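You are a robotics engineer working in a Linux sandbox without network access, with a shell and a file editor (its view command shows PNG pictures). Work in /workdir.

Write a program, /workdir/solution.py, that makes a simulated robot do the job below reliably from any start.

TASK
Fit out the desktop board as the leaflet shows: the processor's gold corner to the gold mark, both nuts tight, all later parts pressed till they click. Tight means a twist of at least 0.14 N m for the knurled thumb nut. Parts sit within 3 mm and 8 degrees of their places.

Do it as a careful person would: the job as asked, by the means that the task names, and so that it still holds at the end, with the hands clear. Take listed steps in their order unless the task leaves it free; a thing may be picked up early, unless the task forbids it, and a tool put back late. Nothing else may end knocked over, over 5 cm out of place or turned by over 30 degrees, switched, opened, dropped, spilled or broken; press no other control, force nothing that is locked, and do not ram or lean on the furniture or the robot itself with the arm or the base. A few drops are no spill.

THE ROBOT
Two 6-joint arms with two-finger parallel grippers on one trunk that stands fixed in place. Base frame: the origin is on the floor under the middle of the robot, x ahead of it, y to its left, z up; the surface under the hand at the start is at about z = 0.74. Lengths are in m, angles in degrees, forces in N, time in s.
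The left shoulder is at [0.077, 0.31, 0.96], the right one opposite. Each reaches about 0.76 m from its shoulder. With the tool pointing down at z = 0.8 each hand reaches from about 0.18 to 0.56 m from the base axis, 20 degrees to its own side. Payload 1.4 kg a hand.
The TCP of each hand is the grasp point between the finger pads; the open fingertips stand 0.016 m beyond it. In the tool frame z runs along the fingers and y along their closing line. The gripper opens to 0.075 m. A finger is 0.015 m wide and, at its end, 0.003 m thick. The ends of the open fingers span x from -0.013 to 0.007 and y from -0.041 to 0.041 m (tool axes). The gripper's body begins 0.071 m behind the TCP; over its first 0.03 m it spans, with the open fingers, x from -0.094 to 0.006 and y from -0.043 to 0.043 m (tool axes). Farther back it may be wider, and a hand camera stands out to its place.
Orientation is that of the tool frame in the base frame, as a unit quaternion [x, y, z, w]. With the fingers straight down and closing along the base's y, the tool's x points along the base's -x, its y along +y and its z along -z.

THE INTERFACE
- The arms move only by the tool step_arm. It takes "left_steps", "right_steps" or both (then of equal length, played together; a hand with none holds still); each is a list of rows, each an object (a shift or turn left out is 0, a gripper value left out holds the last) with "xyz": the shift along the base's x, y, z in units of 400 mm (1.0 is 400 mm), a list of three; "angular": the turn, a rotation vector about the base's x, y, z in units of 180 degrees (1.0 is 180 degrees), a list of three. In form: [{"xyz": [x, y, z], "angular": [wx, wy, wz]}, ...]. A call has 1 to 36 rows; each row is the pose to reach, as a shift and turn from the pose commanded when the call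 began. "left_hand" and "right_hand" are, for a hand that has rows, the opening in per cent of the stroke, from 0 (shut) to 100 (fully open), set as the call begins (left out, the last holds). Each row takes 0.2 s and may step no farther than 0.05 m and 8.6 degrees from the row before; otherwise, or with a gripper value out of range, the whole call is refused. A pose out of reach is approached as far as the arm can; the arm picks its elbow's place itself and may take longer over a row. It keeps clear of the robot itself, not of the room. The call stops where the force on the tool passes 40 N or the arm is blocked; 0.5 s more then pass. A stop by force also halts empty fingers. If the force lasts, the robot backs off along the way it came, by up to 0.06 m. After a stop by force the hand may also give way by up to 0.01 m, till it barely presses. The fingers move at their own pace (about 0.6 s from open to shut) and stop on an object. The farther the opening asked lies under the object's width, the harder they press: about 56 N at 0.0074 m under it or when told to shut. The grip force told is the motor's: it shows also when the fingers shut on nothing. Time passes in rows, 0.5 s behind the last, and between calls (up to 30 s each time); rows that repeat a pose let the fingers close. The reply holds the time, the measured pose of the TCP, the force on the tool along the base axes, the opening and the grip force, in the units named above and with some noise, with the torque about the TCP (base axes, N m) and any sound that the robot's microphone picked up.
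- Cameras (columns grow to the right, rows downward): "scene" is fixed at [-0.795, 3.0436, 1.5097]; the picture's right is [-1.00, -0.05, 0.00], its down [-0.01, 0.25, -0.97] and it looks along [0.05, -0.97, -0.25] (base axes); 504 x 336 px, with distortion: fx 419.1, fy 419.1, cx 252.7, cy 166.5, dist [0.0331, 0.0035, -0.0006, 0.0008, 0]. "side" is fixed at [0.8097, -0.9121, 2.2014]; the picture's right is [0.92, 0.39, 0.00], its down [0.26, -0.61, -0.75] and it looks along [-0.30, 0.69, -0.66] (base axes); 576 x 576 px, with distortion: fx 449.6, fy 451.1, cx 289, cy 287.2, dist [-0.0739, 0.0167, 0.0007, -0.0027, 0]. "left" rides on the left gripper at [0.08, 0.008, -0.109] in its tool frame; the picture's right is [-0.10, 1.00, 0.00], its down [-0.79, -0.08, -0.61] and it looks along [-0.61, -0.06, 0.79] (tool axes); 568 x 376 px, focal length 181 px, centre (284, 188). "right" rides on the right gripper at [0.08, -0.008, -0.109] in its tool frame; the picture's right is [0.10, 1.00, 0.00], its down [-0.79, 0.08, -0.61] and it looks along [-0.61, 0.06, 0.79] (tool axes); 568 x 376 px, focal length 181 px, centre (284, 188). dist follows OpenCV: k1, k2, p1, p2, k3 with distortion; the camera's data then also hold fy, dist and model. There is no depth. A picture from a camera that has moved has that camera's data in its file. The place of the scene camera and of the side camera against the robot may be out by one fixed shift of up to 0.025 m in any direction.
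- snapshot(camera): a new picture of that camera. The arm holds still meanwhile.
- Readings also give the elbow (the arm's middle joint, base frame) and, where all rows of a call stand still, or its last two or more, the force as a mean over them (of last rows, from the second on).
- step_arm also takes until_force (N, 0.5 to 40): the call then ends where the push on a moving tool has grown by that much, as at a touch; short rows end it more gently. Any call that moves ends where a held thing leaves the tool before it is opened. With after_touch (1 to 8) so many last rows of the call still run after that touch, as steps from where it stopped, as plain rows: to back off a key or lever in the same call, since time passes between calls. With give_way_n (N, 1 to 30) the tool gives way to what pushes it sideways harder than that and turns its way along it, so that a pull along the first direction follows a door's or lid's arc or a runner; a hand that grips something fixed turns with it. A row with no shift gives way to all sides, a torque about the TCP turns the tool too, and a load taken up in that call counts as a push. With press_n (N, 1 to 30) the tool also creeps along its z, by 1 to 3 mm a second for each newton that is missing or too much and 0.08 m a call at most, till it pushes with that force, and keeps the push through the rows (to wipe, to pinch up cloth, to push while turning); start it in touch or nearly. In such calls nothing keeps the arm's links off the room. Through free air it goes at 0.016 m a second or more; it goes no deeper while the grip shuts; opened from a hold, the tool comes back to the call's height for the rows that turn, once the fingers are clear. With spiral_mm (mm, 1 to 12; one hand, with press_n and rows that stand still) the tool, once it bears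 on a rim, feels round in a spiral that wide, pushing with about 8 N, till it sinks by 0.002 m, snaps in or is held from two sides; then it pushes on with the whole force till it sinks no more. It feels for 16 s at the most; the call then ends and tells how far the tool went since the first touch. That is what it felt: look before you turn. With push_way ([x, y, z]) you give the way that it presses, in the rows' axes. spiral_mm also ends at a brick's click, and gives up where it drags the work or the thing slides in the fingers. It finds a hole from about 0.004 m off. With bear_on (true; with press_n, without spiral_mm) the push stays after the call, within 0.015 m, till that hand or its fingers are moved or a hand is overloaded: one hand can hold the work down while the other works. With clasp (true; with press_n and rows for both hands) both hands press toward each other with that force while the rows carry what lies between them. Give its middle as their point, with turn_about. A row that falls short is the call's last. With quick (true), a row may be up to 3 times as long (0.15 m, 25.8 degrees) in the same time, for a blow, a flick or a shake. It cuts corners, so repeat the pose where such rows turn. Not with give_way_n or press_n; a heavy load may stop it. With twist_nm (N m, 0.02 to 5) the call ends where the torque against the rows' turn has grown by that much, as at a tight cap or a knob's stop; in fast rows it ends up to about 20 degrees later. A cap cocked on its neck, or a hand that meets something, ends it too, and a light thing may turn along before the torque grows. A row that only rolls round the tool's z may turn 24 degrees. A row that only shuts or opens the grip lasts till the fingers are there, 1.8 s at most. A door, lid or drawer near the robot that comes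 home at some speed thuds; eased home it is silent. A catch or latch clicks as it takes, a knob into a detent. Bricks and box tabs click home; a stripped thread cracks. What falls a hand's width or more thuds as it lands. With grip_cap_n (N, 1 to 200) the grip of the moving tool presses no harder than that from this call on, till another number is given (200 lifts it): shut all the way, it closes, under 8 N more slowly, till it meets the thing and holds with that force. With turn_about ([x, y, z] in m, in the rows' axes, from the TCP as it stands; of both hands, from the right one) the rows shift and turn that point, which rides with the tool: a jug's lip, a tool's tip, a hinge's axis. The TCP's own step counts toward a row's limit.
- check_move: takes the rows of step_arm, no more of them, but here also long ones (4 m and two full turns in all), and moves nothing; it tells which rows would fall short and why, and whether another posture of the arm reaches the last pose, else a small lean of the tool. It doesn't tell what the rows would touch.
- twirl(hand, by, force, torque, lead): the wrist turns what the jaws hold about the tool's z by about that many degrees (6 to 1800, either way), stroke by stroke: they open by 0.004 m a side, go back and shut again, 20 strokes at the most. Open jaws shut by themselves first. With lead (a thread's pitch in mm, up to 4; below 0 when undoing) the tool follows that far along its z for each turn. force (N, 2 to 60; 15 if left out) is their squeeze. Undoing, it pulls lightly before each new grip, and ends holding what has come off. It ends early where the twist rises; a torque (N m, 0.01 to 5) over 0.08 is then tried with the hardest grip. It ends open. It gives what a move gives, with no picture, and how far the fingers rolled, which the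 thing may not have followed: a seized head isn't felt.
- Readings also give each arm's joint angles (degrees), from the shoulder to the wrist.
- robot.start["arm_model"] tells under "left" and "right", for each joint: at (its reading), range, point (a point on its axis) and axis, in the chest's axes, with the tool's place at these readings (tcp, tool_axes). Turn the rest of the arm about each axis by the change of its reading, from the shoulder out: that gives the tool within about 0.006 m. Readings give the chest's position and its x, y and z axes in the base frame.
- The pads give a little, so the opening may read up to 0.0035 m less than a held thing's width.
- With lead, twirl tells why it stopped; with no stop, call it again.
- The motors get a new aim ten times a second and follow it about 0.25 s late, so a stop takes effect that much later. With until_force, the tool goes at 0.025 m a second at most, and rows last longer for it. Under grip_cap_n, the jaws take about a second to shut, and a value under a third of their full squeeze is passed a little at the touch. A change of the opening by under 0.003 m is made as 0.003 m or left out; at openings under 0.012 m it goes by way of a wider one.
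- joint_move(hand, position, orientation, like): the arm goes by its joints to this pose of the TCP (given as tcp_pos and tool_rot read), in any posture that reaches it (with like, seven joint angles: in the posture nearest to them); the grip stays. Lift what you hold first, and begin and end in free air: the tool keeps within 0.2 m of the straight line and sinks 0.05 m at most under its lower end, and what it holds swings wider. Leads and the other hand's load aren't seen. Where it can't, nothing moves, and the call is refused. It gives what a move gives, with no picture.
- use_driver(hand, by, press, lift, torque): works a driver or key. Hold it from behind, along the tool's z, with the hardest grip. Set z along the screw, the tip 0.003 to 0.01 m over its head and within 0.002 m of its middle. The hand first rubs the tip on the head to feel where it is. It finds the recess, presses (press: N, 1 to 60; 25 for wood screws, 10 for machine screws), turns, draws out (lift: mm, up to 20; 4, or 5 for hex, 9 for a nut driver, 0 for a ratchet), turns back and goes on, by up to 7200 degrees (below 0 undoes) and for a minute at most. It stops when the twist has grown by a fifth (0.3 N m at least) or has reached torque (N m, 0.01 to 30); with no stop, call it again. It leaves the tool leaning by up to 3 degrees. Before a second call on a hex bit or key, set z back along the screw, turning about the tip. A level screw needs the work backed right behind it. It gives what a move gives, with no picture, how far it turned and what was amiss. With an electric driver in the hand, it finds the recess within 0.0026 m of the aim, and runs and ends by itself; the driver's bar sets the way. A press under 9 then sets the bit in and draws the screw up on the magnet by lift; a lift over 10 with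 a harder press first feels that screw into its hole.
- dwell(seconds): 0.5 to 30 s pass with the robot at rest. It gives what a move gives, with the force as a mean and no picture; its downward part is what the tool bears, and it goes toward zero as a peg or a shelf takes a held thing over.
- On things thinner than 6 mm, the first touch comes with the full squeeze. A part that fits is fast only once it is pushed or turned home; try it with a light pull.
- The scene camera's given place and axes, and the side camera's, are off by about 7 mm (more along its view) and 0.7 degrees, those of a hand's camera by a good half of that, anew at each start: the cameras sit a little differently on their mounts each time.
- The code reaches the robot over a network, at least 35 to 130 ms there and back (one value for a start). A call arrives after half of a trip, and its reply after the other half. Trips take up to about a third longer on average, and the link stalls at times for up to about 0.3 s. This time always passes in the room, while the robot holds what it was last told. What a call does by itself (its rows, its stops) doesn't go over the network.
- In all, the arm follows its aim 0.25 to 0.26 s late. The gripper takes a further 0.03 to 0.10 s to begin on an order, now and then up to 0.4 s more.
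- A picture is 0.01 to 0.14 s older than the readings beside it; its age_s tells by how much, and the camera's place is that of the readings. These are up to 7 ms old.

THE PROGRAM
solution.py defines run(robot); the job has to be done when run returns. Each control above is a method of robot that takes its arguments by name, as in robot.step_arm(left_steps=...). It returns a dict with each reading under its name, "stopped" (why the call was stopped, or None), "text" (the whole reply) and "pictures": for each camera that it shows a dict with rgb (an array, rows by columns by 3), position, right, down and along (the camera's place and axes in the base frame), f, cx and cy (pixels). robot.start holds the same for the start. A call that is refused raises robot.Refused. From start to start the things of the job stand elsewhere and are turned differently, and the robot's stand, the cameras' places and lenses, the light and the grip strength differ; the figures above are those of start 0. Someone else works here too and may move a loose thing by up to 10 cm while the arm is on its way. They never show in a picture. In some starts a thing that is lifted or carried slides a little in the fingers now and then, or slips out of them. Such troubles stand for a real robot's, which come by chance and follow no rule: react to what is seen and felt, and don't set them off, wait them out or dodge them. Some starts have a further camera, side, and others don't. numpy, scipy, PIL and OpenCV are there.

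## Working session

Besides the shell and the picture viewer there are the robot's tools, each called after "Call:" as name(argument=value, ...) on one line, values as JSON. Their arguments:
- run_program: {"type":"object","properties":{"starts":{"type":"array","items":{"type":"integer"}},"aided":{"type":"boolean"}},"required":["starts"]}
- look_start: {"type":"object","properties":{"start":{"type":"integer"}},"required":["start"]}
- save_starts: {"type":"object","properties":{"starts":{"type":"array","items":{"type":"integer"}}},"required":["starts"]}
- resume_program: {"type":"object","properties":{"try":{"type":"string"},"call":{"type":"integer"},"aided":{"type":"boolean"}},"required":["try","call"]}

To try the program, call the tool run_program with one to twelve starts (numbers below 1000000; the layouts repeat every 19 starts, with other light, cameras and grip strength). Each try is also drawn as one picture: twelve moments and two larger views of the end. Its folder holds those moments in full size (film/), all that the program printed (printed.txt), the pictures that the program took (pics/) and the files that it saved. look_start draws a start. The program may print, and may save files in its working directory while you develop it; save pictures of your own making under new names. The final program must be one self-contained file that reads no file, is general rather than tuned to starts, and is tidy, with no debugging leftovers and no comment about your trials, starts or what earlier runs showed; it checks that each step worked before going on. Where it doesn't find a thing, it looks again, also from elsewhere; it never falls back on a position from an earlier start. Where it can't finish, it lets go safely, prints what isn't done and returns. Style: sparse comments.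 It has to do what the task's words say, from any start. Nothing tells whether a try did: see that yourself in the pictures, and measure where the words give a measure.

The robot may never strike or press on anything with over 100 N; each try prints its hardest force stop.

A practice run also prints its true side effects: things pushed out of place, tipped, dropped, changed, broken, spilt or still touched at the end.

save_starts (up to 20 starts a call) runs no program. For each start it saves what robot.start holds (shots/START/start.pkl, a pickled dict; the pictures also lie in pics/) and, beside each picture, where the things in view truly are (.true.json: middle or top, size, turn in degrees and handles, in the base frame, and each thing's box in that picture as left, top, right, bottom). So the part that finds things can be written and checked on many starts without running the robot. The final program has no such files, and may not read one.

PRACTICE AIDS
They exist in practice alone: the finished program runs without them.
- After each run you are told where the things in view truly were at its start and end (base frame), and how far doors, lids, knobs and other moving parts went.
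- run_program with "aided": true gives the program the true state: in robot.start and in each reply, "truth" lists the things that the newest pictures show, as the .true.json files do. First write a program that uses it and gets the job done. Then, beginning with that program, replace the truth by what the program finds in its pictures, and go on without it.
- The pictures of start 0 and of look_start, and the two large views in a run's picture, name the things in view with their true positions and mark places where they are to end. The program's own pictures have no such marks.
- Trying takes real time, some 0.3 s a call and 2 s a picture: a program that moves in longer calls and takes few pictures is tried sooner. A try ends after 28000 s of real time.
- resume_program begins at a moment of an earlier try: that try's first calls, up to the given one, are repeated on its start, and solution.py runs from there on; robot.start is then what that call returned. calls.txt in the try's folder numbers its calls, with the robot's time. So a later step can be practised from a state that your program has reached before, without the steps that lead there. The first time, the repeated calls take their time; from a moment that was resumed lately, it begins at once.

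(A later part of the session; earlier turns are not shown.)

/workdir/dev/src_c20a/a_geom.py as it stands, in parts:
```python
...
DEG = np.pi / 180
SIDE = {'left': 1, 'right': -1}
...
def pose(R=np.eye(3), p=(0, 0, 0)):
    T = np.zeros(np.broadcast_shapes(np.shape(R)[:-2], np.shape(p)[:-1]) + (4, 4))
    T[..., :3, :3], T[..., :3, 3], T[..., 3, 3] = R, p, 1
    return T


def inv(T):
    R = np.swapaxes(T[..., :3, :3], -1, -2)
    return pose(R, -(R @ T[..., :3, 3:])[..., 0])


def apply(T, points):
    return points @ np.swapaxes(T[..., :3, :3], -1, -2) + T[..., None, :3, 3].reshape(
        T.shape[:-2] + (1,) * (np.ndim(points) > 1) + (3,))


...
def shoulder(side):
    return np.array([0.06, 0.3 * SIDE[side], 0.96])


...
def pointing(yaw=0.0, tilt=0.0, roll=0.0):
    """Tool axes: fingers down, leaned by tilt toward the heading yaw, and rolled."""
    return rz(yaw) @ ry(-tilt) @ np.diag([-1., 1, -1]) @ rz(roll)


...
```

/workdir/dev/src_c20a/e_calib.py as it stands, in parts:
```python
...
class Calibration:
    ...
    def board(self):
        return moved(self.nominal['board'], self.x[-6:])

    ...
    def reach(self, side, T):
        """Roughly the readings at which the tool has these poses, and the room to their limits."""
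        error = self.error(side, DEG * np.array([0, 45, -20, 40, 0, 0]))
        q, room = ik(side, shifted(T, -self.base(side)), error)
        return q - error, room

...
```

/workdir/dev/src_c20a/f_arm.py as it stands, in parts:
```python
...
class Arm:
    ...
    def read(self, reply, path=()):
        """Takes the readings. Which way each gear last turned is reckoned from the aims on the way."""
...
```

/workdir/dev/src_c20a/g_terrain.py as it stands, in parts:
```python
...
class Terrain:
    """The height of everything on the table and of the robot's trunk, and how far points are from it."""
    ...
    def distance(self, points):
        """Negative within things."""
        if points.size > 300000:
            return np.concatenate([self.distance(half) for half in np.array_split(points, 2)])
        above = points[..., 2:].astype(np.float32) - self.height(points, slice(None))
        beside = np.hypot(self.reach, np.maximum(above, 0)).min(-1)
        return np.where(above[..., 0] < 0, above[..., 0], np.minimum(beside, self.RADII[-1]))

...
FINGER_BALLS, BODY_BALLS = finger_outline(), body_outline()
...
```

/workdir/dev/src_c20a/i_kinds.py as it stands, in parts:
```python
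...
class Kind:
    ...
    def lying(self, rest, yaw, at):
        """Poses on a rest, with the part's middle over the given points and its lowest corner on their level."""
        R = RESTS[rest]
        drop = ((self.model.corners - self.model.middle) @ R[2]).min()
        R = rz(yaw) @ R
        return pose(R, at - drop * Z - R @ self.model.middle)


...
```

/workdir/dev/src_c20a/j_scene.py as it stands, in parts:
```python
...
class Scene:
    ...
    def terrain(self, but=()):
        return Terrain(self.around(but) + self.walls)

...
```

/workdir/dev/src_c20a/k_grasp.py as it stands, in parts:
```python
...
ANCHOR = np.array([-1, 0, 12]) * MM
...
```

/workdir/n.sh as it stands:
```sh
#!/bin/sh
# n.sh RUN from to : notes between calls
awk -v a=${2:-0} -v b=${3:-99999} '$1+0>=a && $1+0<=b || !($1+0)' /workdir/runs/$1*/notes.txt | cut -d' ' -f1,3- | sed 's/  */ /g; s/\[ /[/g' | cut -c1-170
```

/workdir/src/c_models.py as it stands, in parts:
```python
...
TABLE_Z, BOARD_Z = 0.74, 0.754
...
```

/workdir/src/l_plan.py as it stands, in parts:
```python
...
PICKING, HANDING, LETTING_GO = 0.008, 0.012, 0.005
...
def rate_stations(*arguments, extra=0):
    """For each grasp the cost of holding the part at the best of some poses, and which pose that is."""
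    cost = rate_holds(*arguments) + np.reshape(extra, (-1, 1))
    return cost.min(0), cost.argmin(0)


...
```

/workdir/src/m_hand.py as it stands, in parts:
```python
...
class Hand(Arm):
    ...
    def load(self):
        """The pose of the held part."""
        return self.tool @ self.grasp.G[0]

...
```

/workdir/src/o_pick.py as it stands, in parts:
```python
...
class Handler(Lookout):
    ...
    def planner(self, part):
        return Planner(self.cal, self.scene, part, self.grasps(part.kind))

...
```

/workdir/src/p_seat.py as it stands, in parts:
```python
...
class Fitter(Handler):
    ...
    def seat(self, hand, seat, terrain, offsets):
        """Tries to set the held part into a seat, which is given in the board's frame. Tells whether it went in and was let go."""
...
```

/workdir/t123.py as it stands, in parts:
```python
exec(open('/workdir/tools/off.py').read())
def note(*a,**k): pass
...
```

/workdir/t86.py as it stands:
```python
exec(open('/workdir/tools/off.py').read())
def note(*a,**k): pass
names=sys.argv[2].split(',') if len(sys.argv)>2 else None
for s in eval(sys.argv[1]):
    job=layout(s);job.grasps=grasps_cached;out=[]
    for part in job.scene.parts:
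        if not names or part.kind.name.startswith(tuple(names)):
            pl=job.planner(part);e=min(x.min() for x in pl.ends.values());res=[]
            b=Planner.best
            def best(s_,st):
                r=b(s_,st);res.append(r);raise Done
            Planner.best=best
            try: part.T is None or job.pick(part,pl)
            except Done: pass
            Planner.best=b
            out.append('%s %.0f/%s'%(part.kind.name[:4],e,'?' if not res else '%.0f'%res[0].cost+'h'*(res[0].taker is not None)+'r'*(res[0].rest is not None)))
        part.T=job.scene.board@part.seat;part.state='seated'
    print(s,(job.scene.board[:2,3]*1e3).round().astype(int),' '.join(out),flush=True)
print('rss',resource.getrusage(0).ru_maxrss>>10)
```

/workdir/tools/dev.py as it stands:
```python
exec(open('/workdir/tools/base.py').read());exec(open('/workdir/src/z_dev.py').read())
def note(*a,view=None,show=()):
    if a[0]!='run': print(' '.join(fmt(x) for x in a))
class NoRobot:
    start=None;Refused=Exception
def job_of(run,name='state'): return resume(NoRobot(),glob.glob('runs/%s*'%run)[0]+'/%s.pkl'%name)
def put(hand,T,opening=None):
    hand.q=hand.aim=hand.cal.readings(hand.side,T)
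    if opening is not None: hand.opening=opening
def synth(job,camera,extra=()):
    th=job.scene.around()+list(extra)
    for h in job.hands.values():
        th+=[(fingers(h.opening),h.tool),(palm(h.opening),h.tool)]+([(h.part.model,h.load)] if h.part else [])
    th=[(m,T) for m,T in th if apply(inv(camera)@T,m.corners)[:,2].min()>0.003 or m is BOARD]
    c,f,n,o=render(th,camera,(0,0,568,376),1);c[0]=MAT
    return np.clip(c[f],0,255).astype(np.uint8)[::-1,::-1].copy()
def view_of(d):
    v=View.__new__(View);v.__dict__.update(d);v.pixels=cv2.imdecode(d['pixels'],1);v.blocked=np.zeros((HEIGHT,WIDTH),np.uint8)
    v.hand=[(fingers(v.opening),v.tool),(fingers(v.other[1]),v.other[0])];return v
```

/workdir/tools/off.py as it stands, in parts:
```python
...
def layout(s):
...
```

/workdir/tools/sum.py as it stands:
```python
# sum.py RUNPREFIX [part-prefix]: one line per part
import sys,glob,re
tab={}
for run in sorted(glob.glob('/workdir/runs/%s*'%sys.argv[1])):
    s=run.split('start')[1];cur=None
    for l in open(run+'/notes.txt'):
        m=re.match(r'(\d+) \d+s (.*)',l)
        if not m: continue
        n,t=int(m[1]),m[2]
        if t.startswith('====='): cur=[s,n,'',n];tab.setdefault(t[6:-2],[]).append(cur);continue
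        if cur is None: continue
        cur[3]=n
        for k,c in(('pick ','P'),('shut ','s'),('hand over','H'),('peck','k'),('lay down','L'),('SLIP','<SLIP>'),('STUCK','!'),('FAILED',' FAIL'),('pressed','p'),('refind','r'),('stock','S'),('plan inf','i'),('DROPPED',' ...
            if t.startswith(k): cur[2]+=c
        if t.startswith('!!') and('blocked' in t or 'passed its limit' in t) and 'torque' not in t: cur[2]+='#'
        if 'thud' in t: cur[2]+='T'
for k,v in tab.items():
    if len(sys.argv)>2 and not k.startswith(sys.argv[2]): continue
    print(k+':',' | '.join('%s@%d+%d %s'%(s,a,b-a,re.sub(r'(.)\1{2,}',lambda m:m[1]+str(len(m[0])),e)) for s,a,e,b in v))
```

```bash
cd /workdir && python3 tools/ev.py 047_start89 112 190 'examine,plan,next,pick,shut,hand over,peck,STUCK,!!,SLIP,lay,drag' | head -22; echo; python3 tools/ev.py 047_start91 94 103 'examine,plan,next,pick,shut,hand over,peck,STUCK,!!,SLIP,lay,drag' | head -4; echo;  python3 tools/ev.py 047_start93 112 208 'examine,plan,next,pick,shut,hand over,peck,STUCK,!!,SLIP,lay,drag,in hand' | head -30; grep -n "def security" -A22 src/c_models.py; python3 t86.py "range(19)" secu,buzz,start,wire,video 2>&1 | tail -21
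```

```text
115 ex ((1.01 .81 .87) (.87 .82 .66) (.81 .72 .65)) [689 86 744] z[1 .06 .01] y[.05 -1 .05] E?
115 plan inf False False
115 drag left 26 at[696 86 764] z[.73 -.24 -.64] y[.69 .3 .66] [-49.9 2.9 0]
124 dragged [-44.6 -.1 -2.5] [8.3 -3.2 -1.8]
129 ex ((.96 .88 .83) (.82 .76 .62) (.73 .72 .60)) [649 88 744] z[1 .03 -.02] y[.03 -1 0] E?
129 plan inf False False
129 pick security module left at[653 91 758] z[.6 -.15 -.79] y[.44 .88 .16] 25.9 33.9 32.0
136 shut 17.3 [25.9] 55
139 lay down at[363 149 749] z[0 -1 0] y[-1 0 0] at[355 148 748] z[0 -1 0] y[-1 0 .05]
144 ex ((.98 .62 .85) (.69 .51 .61) (.75 .62 .62)) [355 138 749] z[-.43 -.9 -.11] y[-.84 .44 -.3] E?
144 plan inf False False
144 pick security module right at[351 127 760] z[0 0 -1] y[-.49 -.87 0] 24.8 40.8 13.3
158 ex ((1.04 .74 .90) (.70 .54 .67)) [356 138 749] z[-.42 -.9 -.13] y[-.85 .44 -.29] E?
158 plan inf False False
158 pick security module right at[352 127 761] z[0 0 -1] y[-.49 -.87 0] 25.0 41.0 11.8
175 shut 23.5 [25] 55
178 lay down at[425 -213 744] z[-1 0 0] y[0 1 0] at[418 -214 743] z[-1 0 .03] y[0 1 -.01]
183 ex ((1.05 .91 .88) (.90 .74 .65)) [418 -213 744] z[-1 -.02 -.02] y[-.02 1 0] E?
183 plan inf False False
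183 pick security module right at[405 -213 756] z[0 0 -1] y[.02 1 0] 18.6 34.6 10.1
187 shut 17.0 [18.6] 55
190 lay down at[450 -238 744] z[-1 0 0] y[0 1 0] at[444 -240 742] z[-1 0 .03] y[0 1 -.01]

98 ex ((1.03 .81 .77) (.74 .70 .53)) [700 174 743] z[.72 .7 0] y[.7 -.72 -.01] E?
98 plan inf False False
98 STUCK the security module lies out of reach
101 ex ((.96 .75 .77) (.71 .62 .53)) [699 174 744] z[.73 .69 -.01] y[.69 -.73 -.01] E?

115 ex ((1.02 .86 .81) (.85 .75 .66) (.92 .46 .67) (.87 .62 .64)) [337 -42 744] z[-.81 .59 -.02] y[.59 .81 .01] E?
115 plan 11.74 True False
115 pick security module left at[331 -38 756] z[.16 -.11 -.98] y[.59 .81 .01] 18.0 34.0 11.8
128 shut 17.0 [18] 50
130 ih .90/.93/1.0 [.5 -.2 .8 -.1 .8 -.1]
130 next [inf] 9.59 True False
132 ih .98/.80/1.0 [.7 .1 .8 0 2.9 .2]
132 HO left w,d,gap 18.0 12.0 [5.2]
136 shut 17.0 [18] 50
140 ih .86/.97/.9! [-8.2 .1 -.8 .3 -2.2 .3]
140 next [5.87] 5.87 False False
144 ih .55/.81/.9 [1.7 -.1 -3.4 -.1 .7 .1]
146 next [3.43] 3.43 False False
151 ih .58/.80/.9 [1.5 -.1 -3.4 .2 .7 -.4]
153 next [4.36] 4.36 False False
158 ih .61/.93/.9 [1.8 -.1 -3.3 0 .9 -.3]
159 STUCK the security module does not go into its place
162 lay down at[435 -289 740] z[0 0 1] y[0 1 0] at[433 -289 743] z[.01 0 1] y[0 1 0]
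167 ex ((1.13 .75 .68) (.44 .56 .50) (.38 .21 .43)) [429 -290 744] z[-1 -.01 -.01] y[-.01 1 .01] E?
167 plan 22 True False
167 pick security module right at[399 -291 755] z[.58 .02 -.82] y[-.01 1 .01] 18.0 34.0 11.3
180 shut 17.0 [18] 50
182 ih .84/.99/.9 [-2.4 0 -.7 0 .1 0]
182 next [inf] inf False False
182 STUCK there is no way to get the security module to its place
184 lay down at[447 -289 744] z[-1 0 0] y[0 1 0] at[444 -291 745] z[-1 0 .02] y[0 1 0]
189 ex ((1.10 .82 .90)) [444 -292 744] z[-1 .01 -.01] y[.01 1 0] E?
189 plan 21 True False
189 pick security module right at[413 -292 755] z[.65 -.01 -.76] y[.01 1 0] 18.0 34.0 11.7
199 shut 17.0 [18] 50
154:def security():
155-    return module(8, 18, 24, 14, (110, 70, 150))
156-
157-
158-def buzzer():
159-    return [disc((0, 0), 12, (0, 16), BLACK, sides=16), disc((0, 0), 2.5, (0, 16.1), SILVER, 2, False, 8)]
160-
161-
162-def network_card():
163-    return [box(2, (-46, 22), (5, 48), GREEN), box(2, (-13, -7.4), (0, 5), GOLD), box(2, (-4.2, 13), (0, 5), GOLD),
164-            box((-15, 1), (-47, -45.8), (4.5, 54), SILVER), box((-15, -1), (-45.8, -30), (6, 20), SILVER),
165-            box((-13, -1), (-3, 15), (8, 26), BLACK)]
166-
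167-
168-def video_card():
169-    solids = [box(2, (-65.5, 80.4), (5, 66.5), (60, 64, 64)), box((-15.5, -1), (-56, 74.5), (6.5, 63.3), BLACK),
170-              box((-16, 1), (-66.6, -65.4), (4.5, 70), SILVER), box((-12.3, -3.5), (-49, 68.5), (30, 63.6), (95, 180, 120), hard=False),
171-              box(2, (-42.4, -26), (0, 5), GOLD), box(2, (-22.5, 42.4), (0, 5), GOLD)]
172-    return solids + [disc((y, 34), 16, (-15.7, -2), (75, 125, 85), 0, False) for y in (-22.5, 43.5)]
173-
174-
175-FINGER = ((14.6, -7, 0.05, 2.7), (-12.2, -30.5, 0.85, 7.5), (-54, -67.6, 3.5, 24.7), (-62, -75, 3.8, 25))
176-
0 [561  25] secu 1/16h buzz 2/6r star 1/16h wire 2/8r vide 2/6r
1 [562 -75] secu 5/26h buzz 4/7r star 2/inf wire 1/5h vide 2/7r
2 [511 -26] secu 1/12h buzz 1/6r star 1/11h wire 0/5h vide 2/9h
3 [513 -74] secu 2/11h buzz 2/inf star 1/10h wire 0/5h vide 2/9h
4 [512 -24] secu 1/16h buzz 1/8r star 1/8h wire 1/5h vide 2/9h
5 [562 -74] secu 4/18h buzz 3/7r star 2/11h wire 1/6h vide 2/9r
6 [511 -75] secu 2/14h buzz 2/8r star 1/10h wire 0/5h vide 2/7r
7 [ 511 -125] secu 1/16h buzz 2/6r star 1/8h wire 0/5h vide 2/3
8 [512 -26] secu 2/inf buzz 1/4 star 1/9h wire 0/5h vide 2/9h
9 [512 -76] secu 2/14h buzz 2/7r star 1/8h wire 0/5h vide 2/7r
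10 [512 -74] secu 2/12h buzz 2/5 star 1/10h wire 0/5h vide 2/7r
11 [612 -23] secu 11/inf buzz 5/8r star 5/19h wire 6/13h vide 2/21h
12 [512 -25] secu 1/12h buzz 2/6r star 1/21h wire 0/8h vide 2/9h
13 [562 -75] secu 6/inf buzz 3/8r star 2/11h wire 1/10h vide 2/9h
14 [511 -74] secu 1/9h buzz 2/5 star 1/9h wire 0/5h vide 2/9h
15 [561 -75] secu 4/inf buzz 3/5r star 2/10h wire 1/5h vide 2/9h
16 [561  25] secu 2/10h buzz 2/6r star 1/inf wire 3/8h vide 2/9h
17 [ 562 -125] secu 3/11h buzz 4/5r star 2/inf wire 1/5h vide 2/6r
18 [562 -77] secu 7/inf buzz 4/8r star 5/18h wire 1/10h vide 2/9h
rss 615
```

```bash
cd /workdir && sed -n 60,153p src/c_models.py | grep -n "def module" -B1 -A16; sed -n 1,58p src/c_models.py | grep -n "slot\|def board" | head; cat tools/off.py; sed -n 1,60p src/g_terrain.py
```

```text
82-
83:def module(width, length, top, tongue, colour):
84-    return [box(width, length, (5, top), colour), box(2.2, tongue, (0, 5), GOLD)]
85-
86-
87-def wireless():
88-    return module(9, 30, 32, 22, SILVER) + [disc((0, y), 4, (32, 35), GOLD, sides=8) for y in (-8, 8)]
89-
90-
91-def start_button():
92-    return module(12.5, 20, 20, 14, (210, 170, 30)) + [disc((0, 0), 11, (20, 22), BLACK)]
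93-
94-
25:def slot(at, outer, height, colour, wall=2.3):
30:def board_solids():
40:        solids += slot(at, (7.4, length), 6.2, WHITE, 1.8)
41:    solids += slot((18, 50), (8.1, 24.3), 8.5, BLACK, 2)
43:        solids += slot((-42, y), (138.2, 7.5), 6, colour, 2.4)
exec(open('/workdir/tools/dev.py').read())
def layout(s):
    f='data/job%d.pkl'%s
    if not os.path.exists(f):
        job=job_of('037_start39','after_processor');cal,V=data(s);job.cal=cal
        job.steps=leaflet();job.kinds=[k for st in job.steps for k in st]
        for h in job.hands.values(): h.cal=cal;h.q=h.aim=h.parking;h.part=None
        job.scene=Scene(cal.board,job.kinds,V);job.scene.find([p for p in job.scene.parts if p.state=='loose'],V)
        job.scene.floor=None;job.scene.views=[];job.library={};dump(job,f)
    return resume(NoRobot(),f)
class Done(Exception): pass
GR={}
def grasps_cached(kind):
    if kind.name not in GR: GR[kind.name]=grasps_of(kind)
    g=GR[kind.name];return Grasps(g.G,g.width,g.cost.copy(),g.play)


# ---------------------------------------------------------------- room for the hands

class Terrain:
    """The height of everything on the table and of the robot's trunk, and how far points are from it."""

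    CORNER, PITCH, SHAPE = np.array([0.08, -0.8]), 0.0015, (620, 1040)
    RADII = np.array([0, 1.5, 3, 4.5, 7.5, 12, 18, 24, 33, 45]) * MM

    def __init__(self, things, level=TABLE_Z):
        height = np.full(self.SHAPE, level, np.float32)
        bodies = [apply(T, s.corners) for model, T in things for s in model.solids if s.hard] + [s.corners for s in TRUNK]
        for corners in sorted(bodies, key=lambda c: c[:, 2].max()):
            if corners[:, 2].max() > level:
                outline = cv2.convexHull(np.round((corners[:, 1::-1] - self.CORNER[::-1]) / self.PITCH * 16).astype(np.int32))
                cv2.fillConvexPoly(height, outline, float(corners[:, 2].max()), shift=4)
        levels = [height]
        for step in np.round(np.diff(self.RADII) / self.PITCH).astype(int):
            levels.append(cv2.dilate(levels[-1], cv2.getStructuringElement(cv2.MORPH_ELLIPSE, (2 * step + 1,) * 2)))
        self.levels = np.stack(levels, -1)
        self.reach = np.r_[0, (self.RADII[1:] + self.RADII[:-1]) / 2].astype(np.float32)

    def height(self, points, level=0):
        cells = np.clip(np.round((points[..., :2] - self.CORNER) / self.PITCH).astype(int), 0, np.subtract(self.SHAPE, 1))
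        return self.levels[cells[..., 0], cells[..., 1], level]

    def distance(self, points):
        """Negative within things."""
        if points.size > 300000:
            return np.concatenate([self.distance(half) for half in np.array_split(points, 2)])
        above = points[..., 2:].astype(np.float32) - self.height(points, slice(None))
        beside = np.hypot(self.reach, np.maximum(above, 0)).min(-1)
        return np.where(above[..., 0] < 0, above[..., 0], np.minimum(beside, self.RADII[-1]))

    def clearance(self, poses, balls):
        """The least distance of balls, given as x, y, z and radius, at each of the poses."""
        return (self.distance(apply(poses, balls[..., :3])) - balls[..., 3]).min(-1)

    def headroom(self, poses, balls):
        """As clearance, but allowing for things that lie on the table unknown."""
        points = apply(poses, balls[..., :3])
        return (np.minimum(self.distance(points), points[..., 2] - TABLE_Z - 0.025) - balls[..., 3]).min(-1)


def finger_outline():
    """Points on both shut fingers from the tips upward, then more on their edges."""
    z, back, inner, outer = np.array(FINGER)[::-1].T
    points = []
    for k, level in enumerate((15.5, 11, 7, 2, -4, -12, -21, -31, -42, -54, -8, -16.5, -26, -36.5, -48)):
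        rear = np.interp(level, z, back)
        for x in np.linspace(rear, 5.5, 3 + int(-rear / 22) if k < 10 else 2):
            for y in (np.interp(level, z, inner), np.interp(level, z, outer))[7 < level < 15:]:
                points += [(x, s * y, level, level < 0) for s in (1, -1)]
    return np.array(points) * MM


def body_outline():
    """The gripper's body, the camera with its bracket, and the wrist."""
    points = [(x, y, -71, 0) for x in np.linspace(-94, 6, 6) for y in np.linspace(-43, 43, 5)]
```

```bash
cd /workdir && cat > t128.py <<'E'
exec(open('/workdir/tools/off.py').read())
def note(*a,**k): pass
name=sys.argv[2]
for s in eval(sys.argv[1]):
    job=layout(s);job.grasps=grasps_cached
    for part in job.scene.parts:
        if part.kind.name.startswith(name): break
        part.T=job.scene.board@part.seat;part.state='seated'
    pl=job.planner(part);g=pl.grasps
    tz=g.G[:,2,:3];ty=g.G[:,1,:3]
    ang=np.round(np.degrees(np.arccos(np.clip(-tz[:,2],-1,1)))/5).astype(int)*5
    side=min(SIDE,key=lambda k:pl.ends[k].min());e=pl.ends[side]
    print(s,(job.scene.board[:2,3]*1e3).round(),side,len(g))
    sh=shoulder(side);T=np.vstack([part.kind.lying('front',np.radians(np.arange(0,360,30)),np.array([x,sh[1],TABLE_Z])) for x in (.42,.52,.6)])
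    pk=rate_stations(job.cal,side,g,T,Terrain([]),PICKING)[0]
    for lab,m in (('y',abs(ty[:,1])>.99),('x',abs(ty[:,0])>.99),('skew',(abs(ty[:,1])<.99)&(abs(ty[:,0])<.99))):
        print('  ',lab,' '.join('%d:%.0f/%.0f/%.0f'%(a,e[m&(ang==a)].min(),(pk+g.cost)[m&(ang==a)].min(),(pk+e)[m&(ang==a)].min()) for a in range(0,100,5) if (m&(ang==a)).any()).replace('inf','-'))
E
python3 t128.py "(17,1,2,13)" secu; for r in 041 042 046; do python3 tools/sum.py $r secu | cut -c1-700; done
```

```text
17 [ 562. -125.] right 10616
   y 0:-/-/- 5:-/-/- 10:-/-/- 15:-/-/- 20:-/-/- 25:-/-/- 30:-/-/- 35:-/-/- 40:3/3/- 45:-/2/- 50:-/2/- 55:-/1/- 60:-/2/- 65:-/2/- 70:-/2/- 75:-/1/- 80:-/1/- 85:-/2/- 90:-/1/- 95:-/2/-
   x 0:-/-/- 5:-/-/- 10:-/-/- 15:-/-/- 20:-/-/- 25:-/-/- 30:-/-/- 35:-/-/- 40:-/-/- 45:-/-/- 50:-/-/- 55:-/-/- 60:-/-/- 65:-/-/- 70:-/-/- 75:-/-/- 80:-/-/- 85:-/-/- 90:-/-/- 95:-/-/-
   skew 0:-/-/- 5:-/-/- 10:-/-/- 15:-/-/- 20:-/-/- 25:-/-/- 30:-/-/- 35:-/-/- 40:-/-/- 45:-/-/- 50:-/-/- 55:-/-/- 60:-/-/- 65:-/-/- 70:-/-/- 75:-/-/- 90:-/3/-
1 [562. -75.] left 10616
   y 0:-/-/- 5:-/-/- 10:-/-/- 15:-/-/- 20:-/-/- 25:-/-/- 30:-/-/- 35:-/-/- 40:-/3/- 45:-/2/- 50:-/2/- 55:-/1/- 60:-/2/- 65:-/2/- 70:-/2/- 75:-/1/- 80:-/1/- 85:-/2/- 90:-/1/- 95:-/2/-
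   x 0:-/-/- 5:-/-/- 10:-/-/- 15:-/-/- 20:-/-/- 25:-/-/- 30:-/-/- 35:-/-/- 40:-/-/- 45:-/-/- 50:-/-/- 55:-/-/- 60:-/-/- 65:-/-/- 70:-/-/- 75:-/-/- 80:-/-/- 85:-/-/- 90:-/-/- 95:-/-/-
   skew 0:-/-/- 5:-/-/- 10:-/-/- 15:-/-/- 20:-/-/- 25:-/-/- 30:-/-/- 35:-/-/- 40:-/-/- 45:-/-/- 50:6/-/- 55:5/-/- 60:8/-/- 65:-/-/- 70:-/-/- 75:-/-/- 90:-/3/-
2 [511. -26.] left 10616
   y 0:-/-/- 5:-/-/- 10:-/-/- 15:-/-/- 20:-/-/- 25:-/-/- 30:6/-/- 35:1/-/- 40:2/3/- 45:-/2/- 50:-/2/- 55:-/1/- 60:-/2/- 65:-/2/- 70:-/2/- 75:-/1/- 80:-/1/- 85:-/2/- 90:-/1/- 95:-/2/-
   x 0:-/-/- 5:-/-/- 10:-/-/- 15:-/-/- 20:-/-/- 25:-/-/- 30:-/-/- 35:-/-/- 40:-/-/- 45:-/-/- 50:-/-/- 55:-/-/- 60:-/-/- 65:-/-/- 70:-/-/- 75:-/-/- 80:-/-/- 85:-/-/- 90:-/-/- 95:-/-/-
   skew 0:-/-/- 5:-/-/- 10:-/-/- 15:-/-/- 20:-/-/- 25:-/-/- 30:4/-/- 35:3/-/- 40:3/-/- 45:4/-/- 50:4/-/- 55:5/-/- 60:8/-/- 65:-/-/- 70:-/-/- 75:-/-/- 90:-/3/-
13 [562. -75.] left 10616
   y 0:-/-/- 5:-/-/- 10:-/-/- 15:-/-/- 20:-/-/- 25:-/-/- 30:-/-/- 35:-/-/- 40:-/3/- 45:-/2/- 50:-/2/- 55:-/1/- 60:-/2/- 65:-/2/- 70:-/2/- 75:-/1/- 80:-/1/- 85:-/2/- 90:-/1/- 95:-/2/-
   x 0:-/-/- 5:-/-/- 10:-/-/- 15:-/-/- 20:-/-/- 25:-/-/- 30:-/-/- 35:-/-/- 40:-/-/- 45:-/-/- 50:-/-/- 55:-/-/- 60:-/-/- 65:-/-/- 70:-/-/- 75:-/-/- 80:-/-/- 85:-/-/- 90:-/-/- 95:-/-/-
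   skew 0:-/-/- 5:-/-/- 10:-/-/- 15:-/-/- 20:-/-/- 25:-/-/- 30:-/-/- 35:-/-/- 40:-/-/- 45:-/-/- 50:6/-/- 55:6/-/- 60:-/-/- 65:-/-/- 70:-/-/- 75:-/-/- 90:-/3/-
security module: 76@118+176 PsHsHs#!LPsHsHskknkk#nk FAILL | 77@127+176 PsHsHskknknk3 FAILL | 78@115+176 PPsHskkn#3p#4pPs FAILL | 79@145+28 Ps | 80@117+51 PsHsHsk | 81@110+142 PsHsk##k!LPsHsHsk# | 82@109+137 PsHsk4#nHsHs | 83@115+59 PPsHsk | 84@113+175 iDr3S4iPsLPs FAILL | 85@121+83 PsHskk
security module: 86@1137+246 PsHsk15# | 87@1822+281 iDiPsLiPiPiP!r9S4rS4!iPiPiPiPiP! FAIL
```

```bash
cd /workdir && ls runs/047_start92 | head -30; python3 - <<'E'
import json,glob
f=sorted(glob.glob('shots/0/pics/*true.json')+glob.glob('shots/0/*true.json')+glob.glob('start0/pics/*true.json'))
print(f)
for g in f[:4]:
    d=json.load(open(g));d=d['things'] if isinstance(d,dict) else d
    for t in d:
        if 'board' in t['name'] or 'mat' in t['name']: print({k:v for k,v in t.items() if k!='box'})
E
```

```text
after_clock_cell.pkl
after_cooler.pkl
after_drive_heat_sink.pkl
after_fan.pkl
after_long_heat_sink.pkl
after_long_heat_sink1.pkl
after_memory_stick.pkl
after_memory_stick1.pkl
after_processor.pkl
after_socket_frame.pkl
after_square_heat_sink.pkl
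after_stick_drive.pkl
after_survey.pkl
calls.txt
film
film.png
log_00046.pkl
log_00079.pkl
log_00111.pkl
log_00147.pkl
log_00182.pkl
log_00214.pkl
log_00351.pkl
log_00395.pkl
log_00430.pkl
log_00476.pkl
log_00639.pkl
log_00751.pkl
log_00784.pkl
notes.txt
['shots/0/pics/000_left.true.json', 'shots/0/pics/000_right.true.json', 'shots/0/pics/000_scene.true.json', 'shots/0/pics/000_side.true.json']
```

View /workdir/start0/pics/000_side.png

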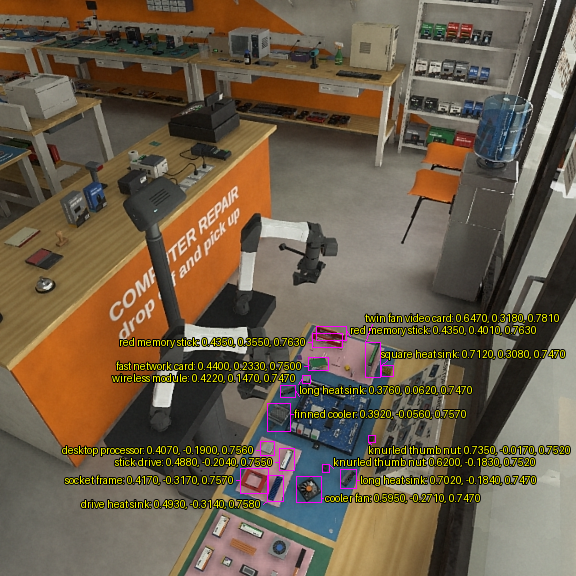

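```bash
cd /workdir && ./n.sh 047_start93 130 146 | cut -c1-170 | grep -v " board " ; cat tools/shots.py; python3 tools/shots.py 047_start93 5 3 132 134 140 144 146
```

```text
130 in hand 0.90/0.93/1.0 [0.5 -0.2 0.8 -0.1 0.8 -0.1]
130 next [inf] 9.59 True False
132 in hand 0.98/0.80/1.0 [0.7 0.1 0.8 -0. 2.9 0.2]
132 hand over left at[386 2 851] z[-0.42 -0.76 -0.51] y[-0.91 0.37 0.19] at[377 -26 866] z[0.23 0.82 -0.52] y[-0.91 0.37 0.19] 18.0mm 12.0mm [5.2]mm
134 again 0.26/0.98/0.0! [-1.1 -1.5 -5.4 0.2 -0. -0.1] E? [0.83 0.66 0.67]
135 arrive [-1. -0.3 0.4]mm
136 shut 17.0mm [18.]mm 50
140 in hand 0.86/0.97/0.9! [-8.2 0.1 -0.8 0.3 -2.2 0.3]
140 next [5.87] 5.87 False False
141 watch at[637 94 910] z[0.25 -0.9 -0.35] y[0.89 0.07 0.45]
144 in hand 0.55/0.81/0.9 [1.7 -0.1 -3.4 -0.1 0.7 0.1]
144 in hand 0.55/0.81/0.9 [1.7 -0.1 -3.4 -0.1 0.7 0.1]
146 in hand 0.69/0.81/0.8 [0.2 -0. -0.6 -0. 0.9 0. ]
146 next [3.43] 3.43 False False
# usage: shots.py RUN cols zoom call[r|f]...   draws noted views with their fitted models
import sys
exec(open('/workdir/tools/base.py').read());exec(open('/workdir/src/z_dev.py').read())
run=glob.glob('runs/%s*'%sys.argv[1])[0];SH,LG,RU=logs(os.path.basename(run));K={k.name:k for s in leaflet() for k in s}
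cols,k=int(sys.argv[2]),float(sys.argv[3]);ims=[];lab=[]
for a in sys.argv[4:]:
    raw=a.endswith('r');full=a.endswith('f');n=int(a.rstrip('rf'))
    for c,name,v,show in SH:
        if c==n:
            th=[(K[m[0]].model if m else BOARD,T) for m,T in show]
            if full or not th: fr=(0,0,568,376);z=1
            else:
                px=project(v['camera'],apply(th[0][1],th[0][0].middle));h=int(210/k);u,w=int(np.clip(px[0],h,568-h)),int(np.clip(px[1],h,376-h));fr=(u-h,w-h,u+h,w+h);z=int(k)
            ims.append(outline(v['pixels'] if v['pixels'].ndim==3 else cv2.imdecode(v['pixels'],1),[] if raw else th[:1],v['camera'],fr,z));lab.append('%d %s'%(c,name))
sheet(ims,cols,'v/a.png',1,lab)
```

View /workdir/v/a.png

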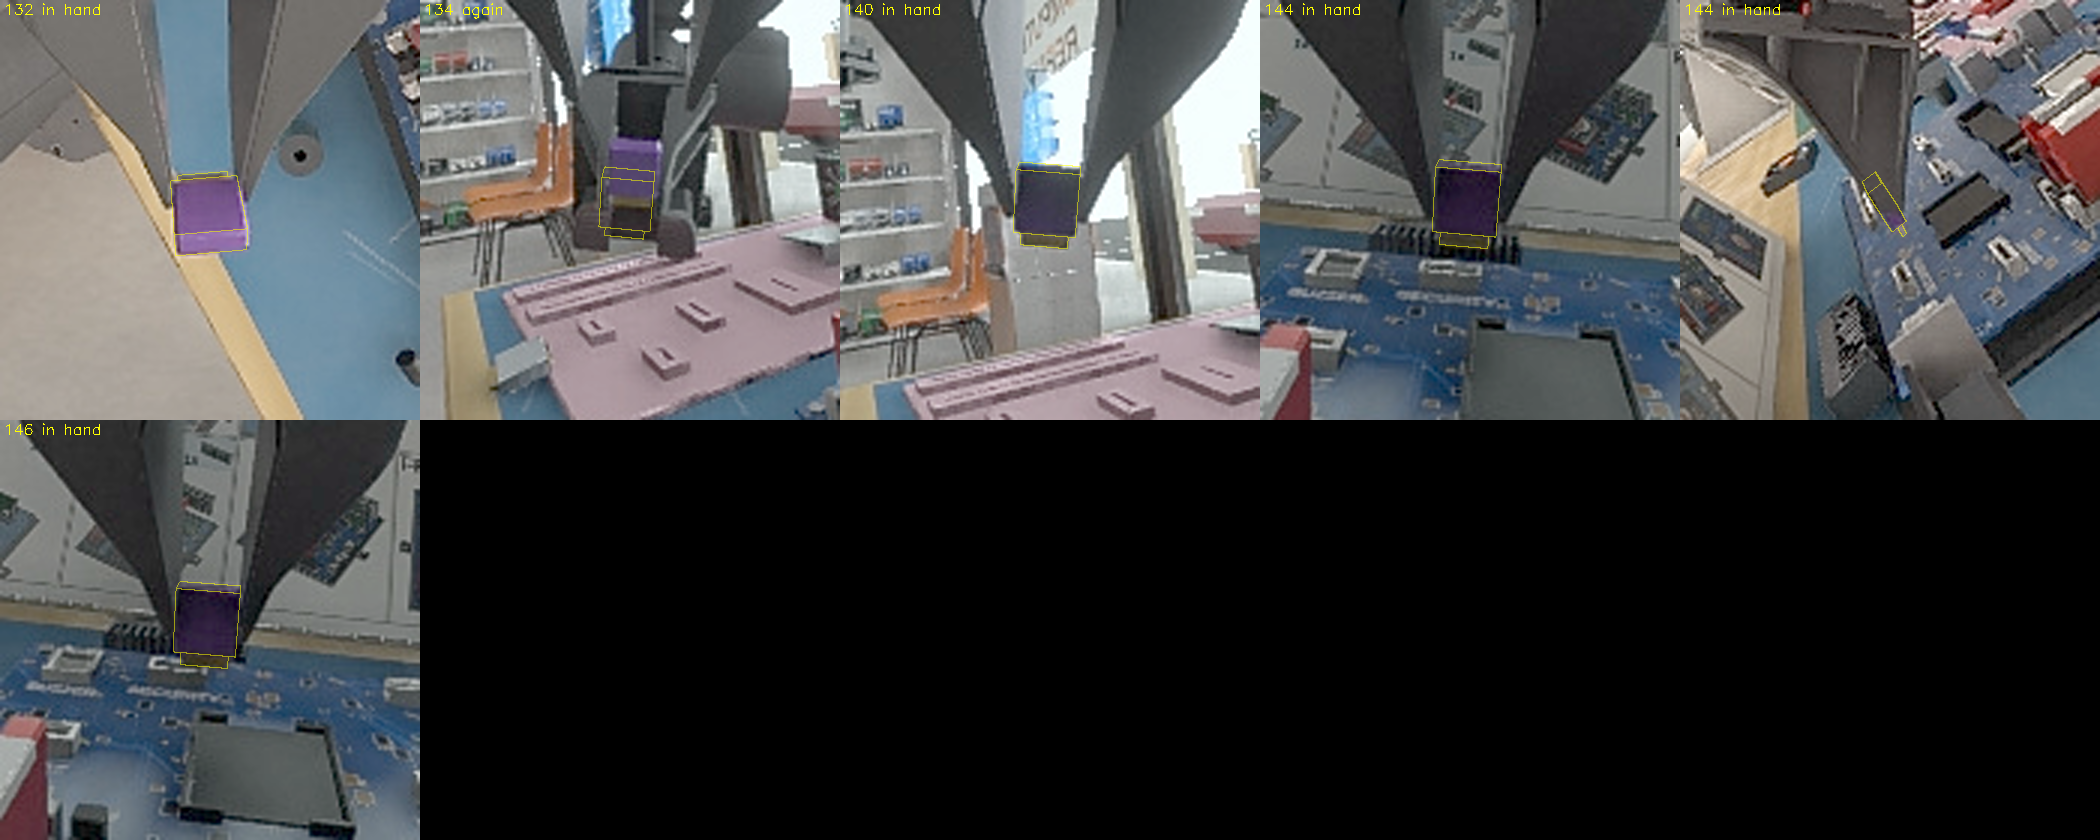

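```bash
cd /workdir && cat src/h_seek.py; sed -n 58,96p src/g_terrain.py; grep -n "CAMERA_CASE\|def palm" -A3 src/c_models.py
```

```text
# ---------------------------------------------------------------- finding a part's pose from a rough guess

class Pattern:
    """What a part looks like in one view, for rating many poses near a given one."""

    def __init__(self, kind, T, view, others, reach):
        self.kind, self.camera, self.count = kind, view.camera, 0
        self.frame = frame = window(view.camera, apply(T, kind.model.corners), reach)
        if min(frame[2] - frame[0], frame[3] - frame[1]) < 12:
            return
        colours, face, near, _ = render([(kind.plain, T)], view.camera, frame)
        colours[0] = 400
        drawn = blur(shrink(colours[face], 2), 0.7)
        at, normals = Edges.strongest(drawn, np.ones(drawn.shape[:2], bool), 1, 200)
        if len(at) < 8:
            return
        depth = 1 / np.maximum(cv2.dilate(near, np.ones((7, 7)))[2 * at[:, 1].astype(int), 2 * at[:, 0].astype(int)], 1)
        edges = apply(inv(T), view.camera[:3, 3] + rays(view.camera, at + frame[:2]) * depth[:, None])
        doubled = np.c_[normals[:, 0] ** 2 - normals[:, 1] ** 2, 2 * normals[:, 0] * normals[:, 1]]
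        weights = 1 / (np.exp(-norm(at[:, None] - at) ** 2 / 60) * (1.2 + doubled @ doubled.T)).sum(1) ** 0.7
        self.doubled, self.count = np.float32(doubled * weights[:, None] / weights.sum()), len(at)
        inside = np.argwhere(cv2.erode(np.uint8(face > 0), np.ones((3, 3))))
        inside = np.random.default_rng(0).permutation(inside if len(inside) else np.argwhere(face > 0))[:80]
        faces = apply(inv(T), view.camera[:3, 3] + rays(view.camera, (inside[:, ::-1] - 0.5) / 2 + frame[:2]) / near[tuple(inside.T)][:, None])
        self.points = np.float32(np.vstack([edges, faces]).T)
        palette, self.shades = np.unique(kind.plain.colours[face[tuple(inside.T)] - 1], axis=0, return_inverse=True)
        self.read(view, others, palette)

    def read(self, view, others, palette):
        """Maps of the picture: the way its edges run, how well it goes with each colour, and what hides the part."""
        image, frame = view.crop(self.frame), self.frame
        gx, gy = [cv2.Scharr(blur(np.sqrt(image + 8), 0.7), cv2.CV_32F, *d) / 32 for d in ((1, 0), (0, 1))]
        xx, yy, xy = (gx * gx).sum(2), (gy * gy).sum(2), (gx * gy).sum(2)
        ways = np.dstack([xx - yy, 2 * xy]) / (xx + yy + 0.06)[..., None]
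        seen = tones(blur(image, 0.6))
        alike = np.array([np.exp(likeness(seen, 0.8 * colour, 0.7, 0.35, 0.1) / 2) for colour in palette])
        alike -= alike.mean((1, 2), keepdims=True)
        front = render(others, view.camera, frame, 1)[2] + 1000 * np.float32(view.blocked[frame[1]:frame[3], frame[0]:frame[2]])
        border = ((1, 1), (1, 1))
        self.ways = [np.pad(w, border + ((0, 0),)) for w in (1.5 * blur(ways, 1.8), ways)]
        self.alike, self.front = np.pad(alike, ((0, 0),) + border), np.pad(front, border)

    def rate(self, poses, fine):
        """How well the edges and colours agree, and the share of the edges that is in sight."""
        M, n = np.float32(inv(self.camera) @ poses), self.count
        local = M[:, :3, :3] @ self.points + M[:, :3, 3:]
        near = 1 / np.maximum(local[:, 2], 0.004)
        u, v = [np.clip(local[:, k] * near * FOCAL + np.float32(CENTRE[k] - self.frame[k] + 1.5), 0,
                        self.front.shape[1 - k] - 1).astype(np.int32) for k in (0, 1)]
        shown = self.front[v, u] < near * 1.005
        edges = np.einsum('pnk,nk->pn', self.ways[fine][v[:, :n], u[:, :n]], self.doubled)
        colours = self.alike[self.shades.ravel(), v[:, n:], u[:, n:]] * shown[:, n:]
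        return np.array([(edges * shown[:, :n]).sum(1) + colours.mean(1) / 2, shown[:, :n] @ norm(self.doubled)])


def seek(kind, prior, narrow, wide, views, others):
    """The best fit of a part's pose. It most likely lies within the narrow covariance, else within the wide one.

    The fit's look tells how well it agrees with what is in sight, and seen how much of the part that is."""
    root, chance = np.linalg.cholesky(wide), np.random.default_rng(0)
    place = lambda steps: pose(rotmat(steps @ root[3:].T) @ prior[:3, :3], prior[:3, 3] + steps @ root[:3].T)
    corners = kind.model.boxes.reshape(-1, 3)[::1 + len(kind.model.boxes) // 3]
    pixels = lambda poses: np.hstack([project(v.camera, apply(poses, corners)) for v in views])
    motion = (pixels(place(np.eye(6))) - pixels(prior[None])).reshape(6, -1)
    metric = 2 * motion @ motion.T / motion.shape[1]
    patterns = [Pattern(kind, prior, v, others(v), min(6 + 2 * np.sqrt(np.trace(metric)), 40)) for v in views]
    rated = lambda poses, fine: np.array([np.zeros((2, len(poses)))] + [p.rate(poses, fine) for p in patterns if p.count])

    def rate(steps, fine):
        agreement, seen = rated(place(steps), fine).sum(0) / len(views)
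        return agreement - 0.25 * seen - 0.006 * (steps ** 2).sum(1)

    def distinct(steps, scores, apart, count):
        kept = []
        while len(kept) < count and np.isfinite(scores.max()):
            kept.append(scores.argmax())
            gaps = steps - steps[kept[-1]]
            scores = np.where(((gaps @ metric) * gaps).sum(1) < apart ** 2, -np.inf, scores)
        return steps[kept]

    steps = chance.normal(size=(1200, 6)) * np.linspace(0, 1.5, 1200)[:, None]
    steps = distinct(steps, rate(steps, 0), 2, 30)
    for size, fine, count in ((1.3, 0, 30), (1, 0, 16), (0.7, 1, 16), (0.5, 1, 10), (0.35, 1, 10)):
        shakes = chance.normal(size=(len(steps), 20, 6)) @ np.linalg.cholesky(np.linalg.inv(metric / size ** 2 + 6 * np.eye(6))).T
        tries = steps[:, None] + shakes * np.minimum(np.arange(20) / 10, 1)[:, None]
        scores = rate(tries.reshape(-1, 6), fine).reshape(len(steps), -1)
        steps = distinct(tries[np.arange(len(steps)), scores.argmax(1)], scores.max(1), 1.2, count)
    scores = rate(steps, 1)
    fits = [Fit(kind.model, prior, wide, views, others, (1, 1), T, 0.015) for T in place(steps[scores > scores.max() - 0.08][:2])]
    fits.append(Fit(kind.model, prior, narrow, views, others, (1, 1), None, 0.015))
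    for fit in fits:
        agreement, seen = rated(fit.T[None], 1)[..., 0].T
        fit.look, fit.seen, fit.surprise = agreement.sum() / (seen.sum() + 0.08), seen.max(), fit is not fits[-1]
        fit.worth = rate(np.linalg.solve(root, difference(fit.T, prior))[None], 1)[0] + fit.share / 3 - 0.09 * fit.surprise
        fit.sure = fit.look > 0.33 and fit.look + fit.share / 2 > 0.72 + 0.1 * fit.surprise and fit.seen > 0.15
    return max(fits, key=lambda f: f.worth)


def dot_up(kind, T, views, others):
    """The buzzer's pose, turned end for end if the pictures show its dot on the other end. Other parts stay as they are."""
    vote, model = 0, kind.model
    rings = np.array([r * rz(a * 30 * DEG)[0] for r in (0, 0.001, 0.002, 0.0042) for a in range(12)])
    for view, end in itertools.product(views * (kind.name == 'buzzer'), (1, -1)):
        points = apply(T, rings + model.middle + end * (model.high[2] - model.middle[2]) * Z)
        back, frame = view.camera[:3, 3] - points[0], window(view.camera, points, 2)
        facing = end * T[:3, 2] @ back / norm(back)
        if facing > 0.4 and in_sight(view, points, view.blocked).all():
            u, v = np.round(project(view.camera, points) - frame[:2]).astype(int).T
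            if render(others(view), view.camera, frame, 1)[2][v, u].max() < 1 / apply(inv(view.camera), points)[:, 2].min():
                grey = view.crop(frame).mean(2)[v, u]
                vote += end * facing * np.clip(np.log(grey[:36].max() / np.median(grey[36:]) / 1.45), -0.2, 0.3)
                note('dot', end, facing, grey[:36].max(), np.median(grey[36:]))
    return T @ pose(rx(np.pi), 2 * model.middle) if vote < -0.04 else T
def body_outline():
    """The gripper's body, the camera with its bracket, and the wrist."""
    points = [(x, y, -71, 0) for x in np.linspace(-94, 6, 6) for y in np.linspace(-43, 43, 5)]
    points += [(x, y, -101, 0) for x in (-94, -44, 6) for y in (-44, 0, 44)]
    points += [(87, 0, -118, 19), (62, 0, -133, 10), (35, 0, -149, 10), (8, 0, -160, 14)]
    points += [(-44 + 24 * np.cos(a), 24 * np.sin(a), z, 16) for a in np.arange(6) * np.pi / 3 for z in (-125, -165, -200)]
    return np.array(points) * MM


LINK_RADIUS = 0.05
FINGER_BALLS, BODY_BALLS = finger_outline(), body_outline()
SLIDER_BALLS = MM * np.array([(x, y, z, 0) for x in (-78, -50, -22, 6) for y in (-26, 26) for z in (-62, -76)])


def opened(balls, opening):
    return balls + np.sign(balls) * (0, 0.5, 0, 0) * np.asarray(opening)[..., None, None]


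def hand_balls(opening):
    return np.vstack([opened(FINGER_BALLS, opening), opened(SLIDER_BALLS, opening), BODY_BALLS])


def hand_distance(points, opening, slack=0):
    """How far points in the tool frame are from the fingers, which may open by slack, and from the rest of the hand."""
    x, y, z = np.moveaxis(points, -1, 0) / np.float32(MM)
    y = abs(y)
    gap = y - opening / MM / 2
    outer = np.maximum(5.3 - 0.18 * z, 2.5 - 0.41 * z) + slack / MM / 2
    finger = np.max([x - 5.5, 0.66 * z - 0.75 * x - 14.9, z - 15, -76 - z, -gap, gap - outer], 0)
    body = np.max([x - 14, -94 - x, np.minimum(y - 44, gap - 26 - slack / MM / 2), z + 60, -230 - z], 0)
    camera = np.max([x - 106, -x, y - 20, z + 99, -175 - z], 0)
    return finger * MM, np.minimum(body, camera) * MM


def link_balls(side, q):
    """Balls of LINK_RADIUS along the upper arm and the forearm."""
    origins = chain(side, q)[1]
    return np.stack([origins[..., j, :] * (1 - t) + origins[..., j + 1, :] * t
                     for j in (1, 2) for t in (0.25, 0.5, 0.75, 1)] + [origins[..., 4, :]], -2)
185:def palm(opening):
186-    """The gripper's body, the fingers' sliders and the wrist."""
187-    return Model([box((-94, 6), 88, (-101, -71), BLACK), box((-80, 6), opening / MM + 52, (-76, -60), BLACK),
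188-                  box((-70, 14), 76, (-90, -76), BLACK), disc((-44, 0), 76, (-166, -100), BLACK)])
--
191:CAMERA_CASE = Model([box((66, 108), 46, (-140, -100), BLACK), box((0, 80), 24, (-170, -125), BLACK)])
192-
```

```bash
cd /workdir && cat > t129.py <<'E'
exec(open('/workdir/tools/off.py').read())
def note(*a,**k): pass
name=sys.argv[2]
for s in eval(sys.argv[1]):
    job=layout(s);job.grasps=grasps_cached
    for part in job.scene.parts:
        if part.kind.name.startswith(name): break
        part.T=job.scene.board@part.seat;part.state='seated'
    ter=job.scene.terrain([part]);B=job.scene.board;seat=B@part.seat
    for side in SIDE:
      for yaw in (0,-15,15,-30,30):
        out=[]
        for tilt in (35,40,45,50,55):
            R=B[:3,:3]@pointing(yaw*DEG,tilt*DEG);T=pose(R,seat[:3,3]+.020*Z-R@ANCHOR)
            d=ter.distance(apply(T,BODY_BALLS[:,:3]))-BODY_BALLS[:,3];k=d.argmin()
            out.append('%d: r%.0f c%.0f@%s'%(tilt,job.cal.reach(side,T)[1]/DEG,d[k]*1e3,(apply(inv(B)@T,BODY_BALLS[k,:3])*1e3).round().astype(int)))
        print(s,side,yaw,' '.join(out))
E
python3 t129.py "(13,)" secu
```

```text
13 left 0 35: r-28 c20@[-43  66  77] 40: r-19 c9@[-47  66  64] 45: r-11 c-1@[-50  66  51] 50: r-4 c-4@[-52  66  37] 55: r3 c-4@[-53  66  24]
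13 left -15 35: r-23 c23@[-38 104  77] 40: r-14 c10@[-42 105  64] 45: r-5 c-4@[-45 106  51] 50: r3 c-17@[-47 106  37] 55: r10 c-31@[-48 107  24]
13 left 15 35: r-37 c8@[-38  28  77] 40: r-29 c-1@[-42  27  64] 45: r-22 c-9@[-45  26  51] 50: r-15 c-13@[-47  26  37] 55: r-9 c-13@[-48  25  24]
13 left -30 35: r-22 c26@[-23 139  77] 40: r-13 c21@[-27 141  64] 45: r-4 c13@[-30 143  51] 50: r4 c20@[-31 144  37] 55: r11 c12@[-32 144  24]
13 left 30 35: r-49 c3@[-23  -7  77] 40: r-43 c-10@[-27  -9  64] 45: r-38 c-23@[-30 -11  51] 50: r-33 c-36@[-31 -12  37] 55: r-29 c-50@[-32 -12  24]
13 right 0 35: r-15 c20@[-43  66  77] 40: r-6 c9@[-47  66  64] 45: r2 c-1@[-50  66  51] 50: r9 c-4@[-52  66  37] 55: r15 c-4@[-53  66  24]
13 right -15 35: r-23 c23@[-38 104  77] 40: r-15 c10@[-42 105  64] 45: r-9 c-4@[-45 106  51] 50: r-2 c-17@[-47 106  37] 55: r3 c-31@[-48 107  24]
13 right 15 35: r-10 c8@[-38  28  77] 40: r-1 c-1@[-42  27  64] 45: r7 c-9@[-45  26  51] 50: r15 c-13@[-47  26  37] 55: r21 c-13@[-48  25  24]
13 right -30 35: r-34 c26@[-23 139  77] 40: r-29 c21@[-27 141  64] 45: r-24 c13@[-30 143  51] 50: r-19 c20@[-31 144  37] 55: r-15 c12@[-32 144  24]
13 right 30 35: r-9 c3@[-23  -7  77] 40: r-0 c-10@[-27  -9  64] 45: r8 c-23@[-30 -11  51] 50: r16 c-36@[-31 -12  37] 55: r23 c-50@[-32 -12  24]
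```

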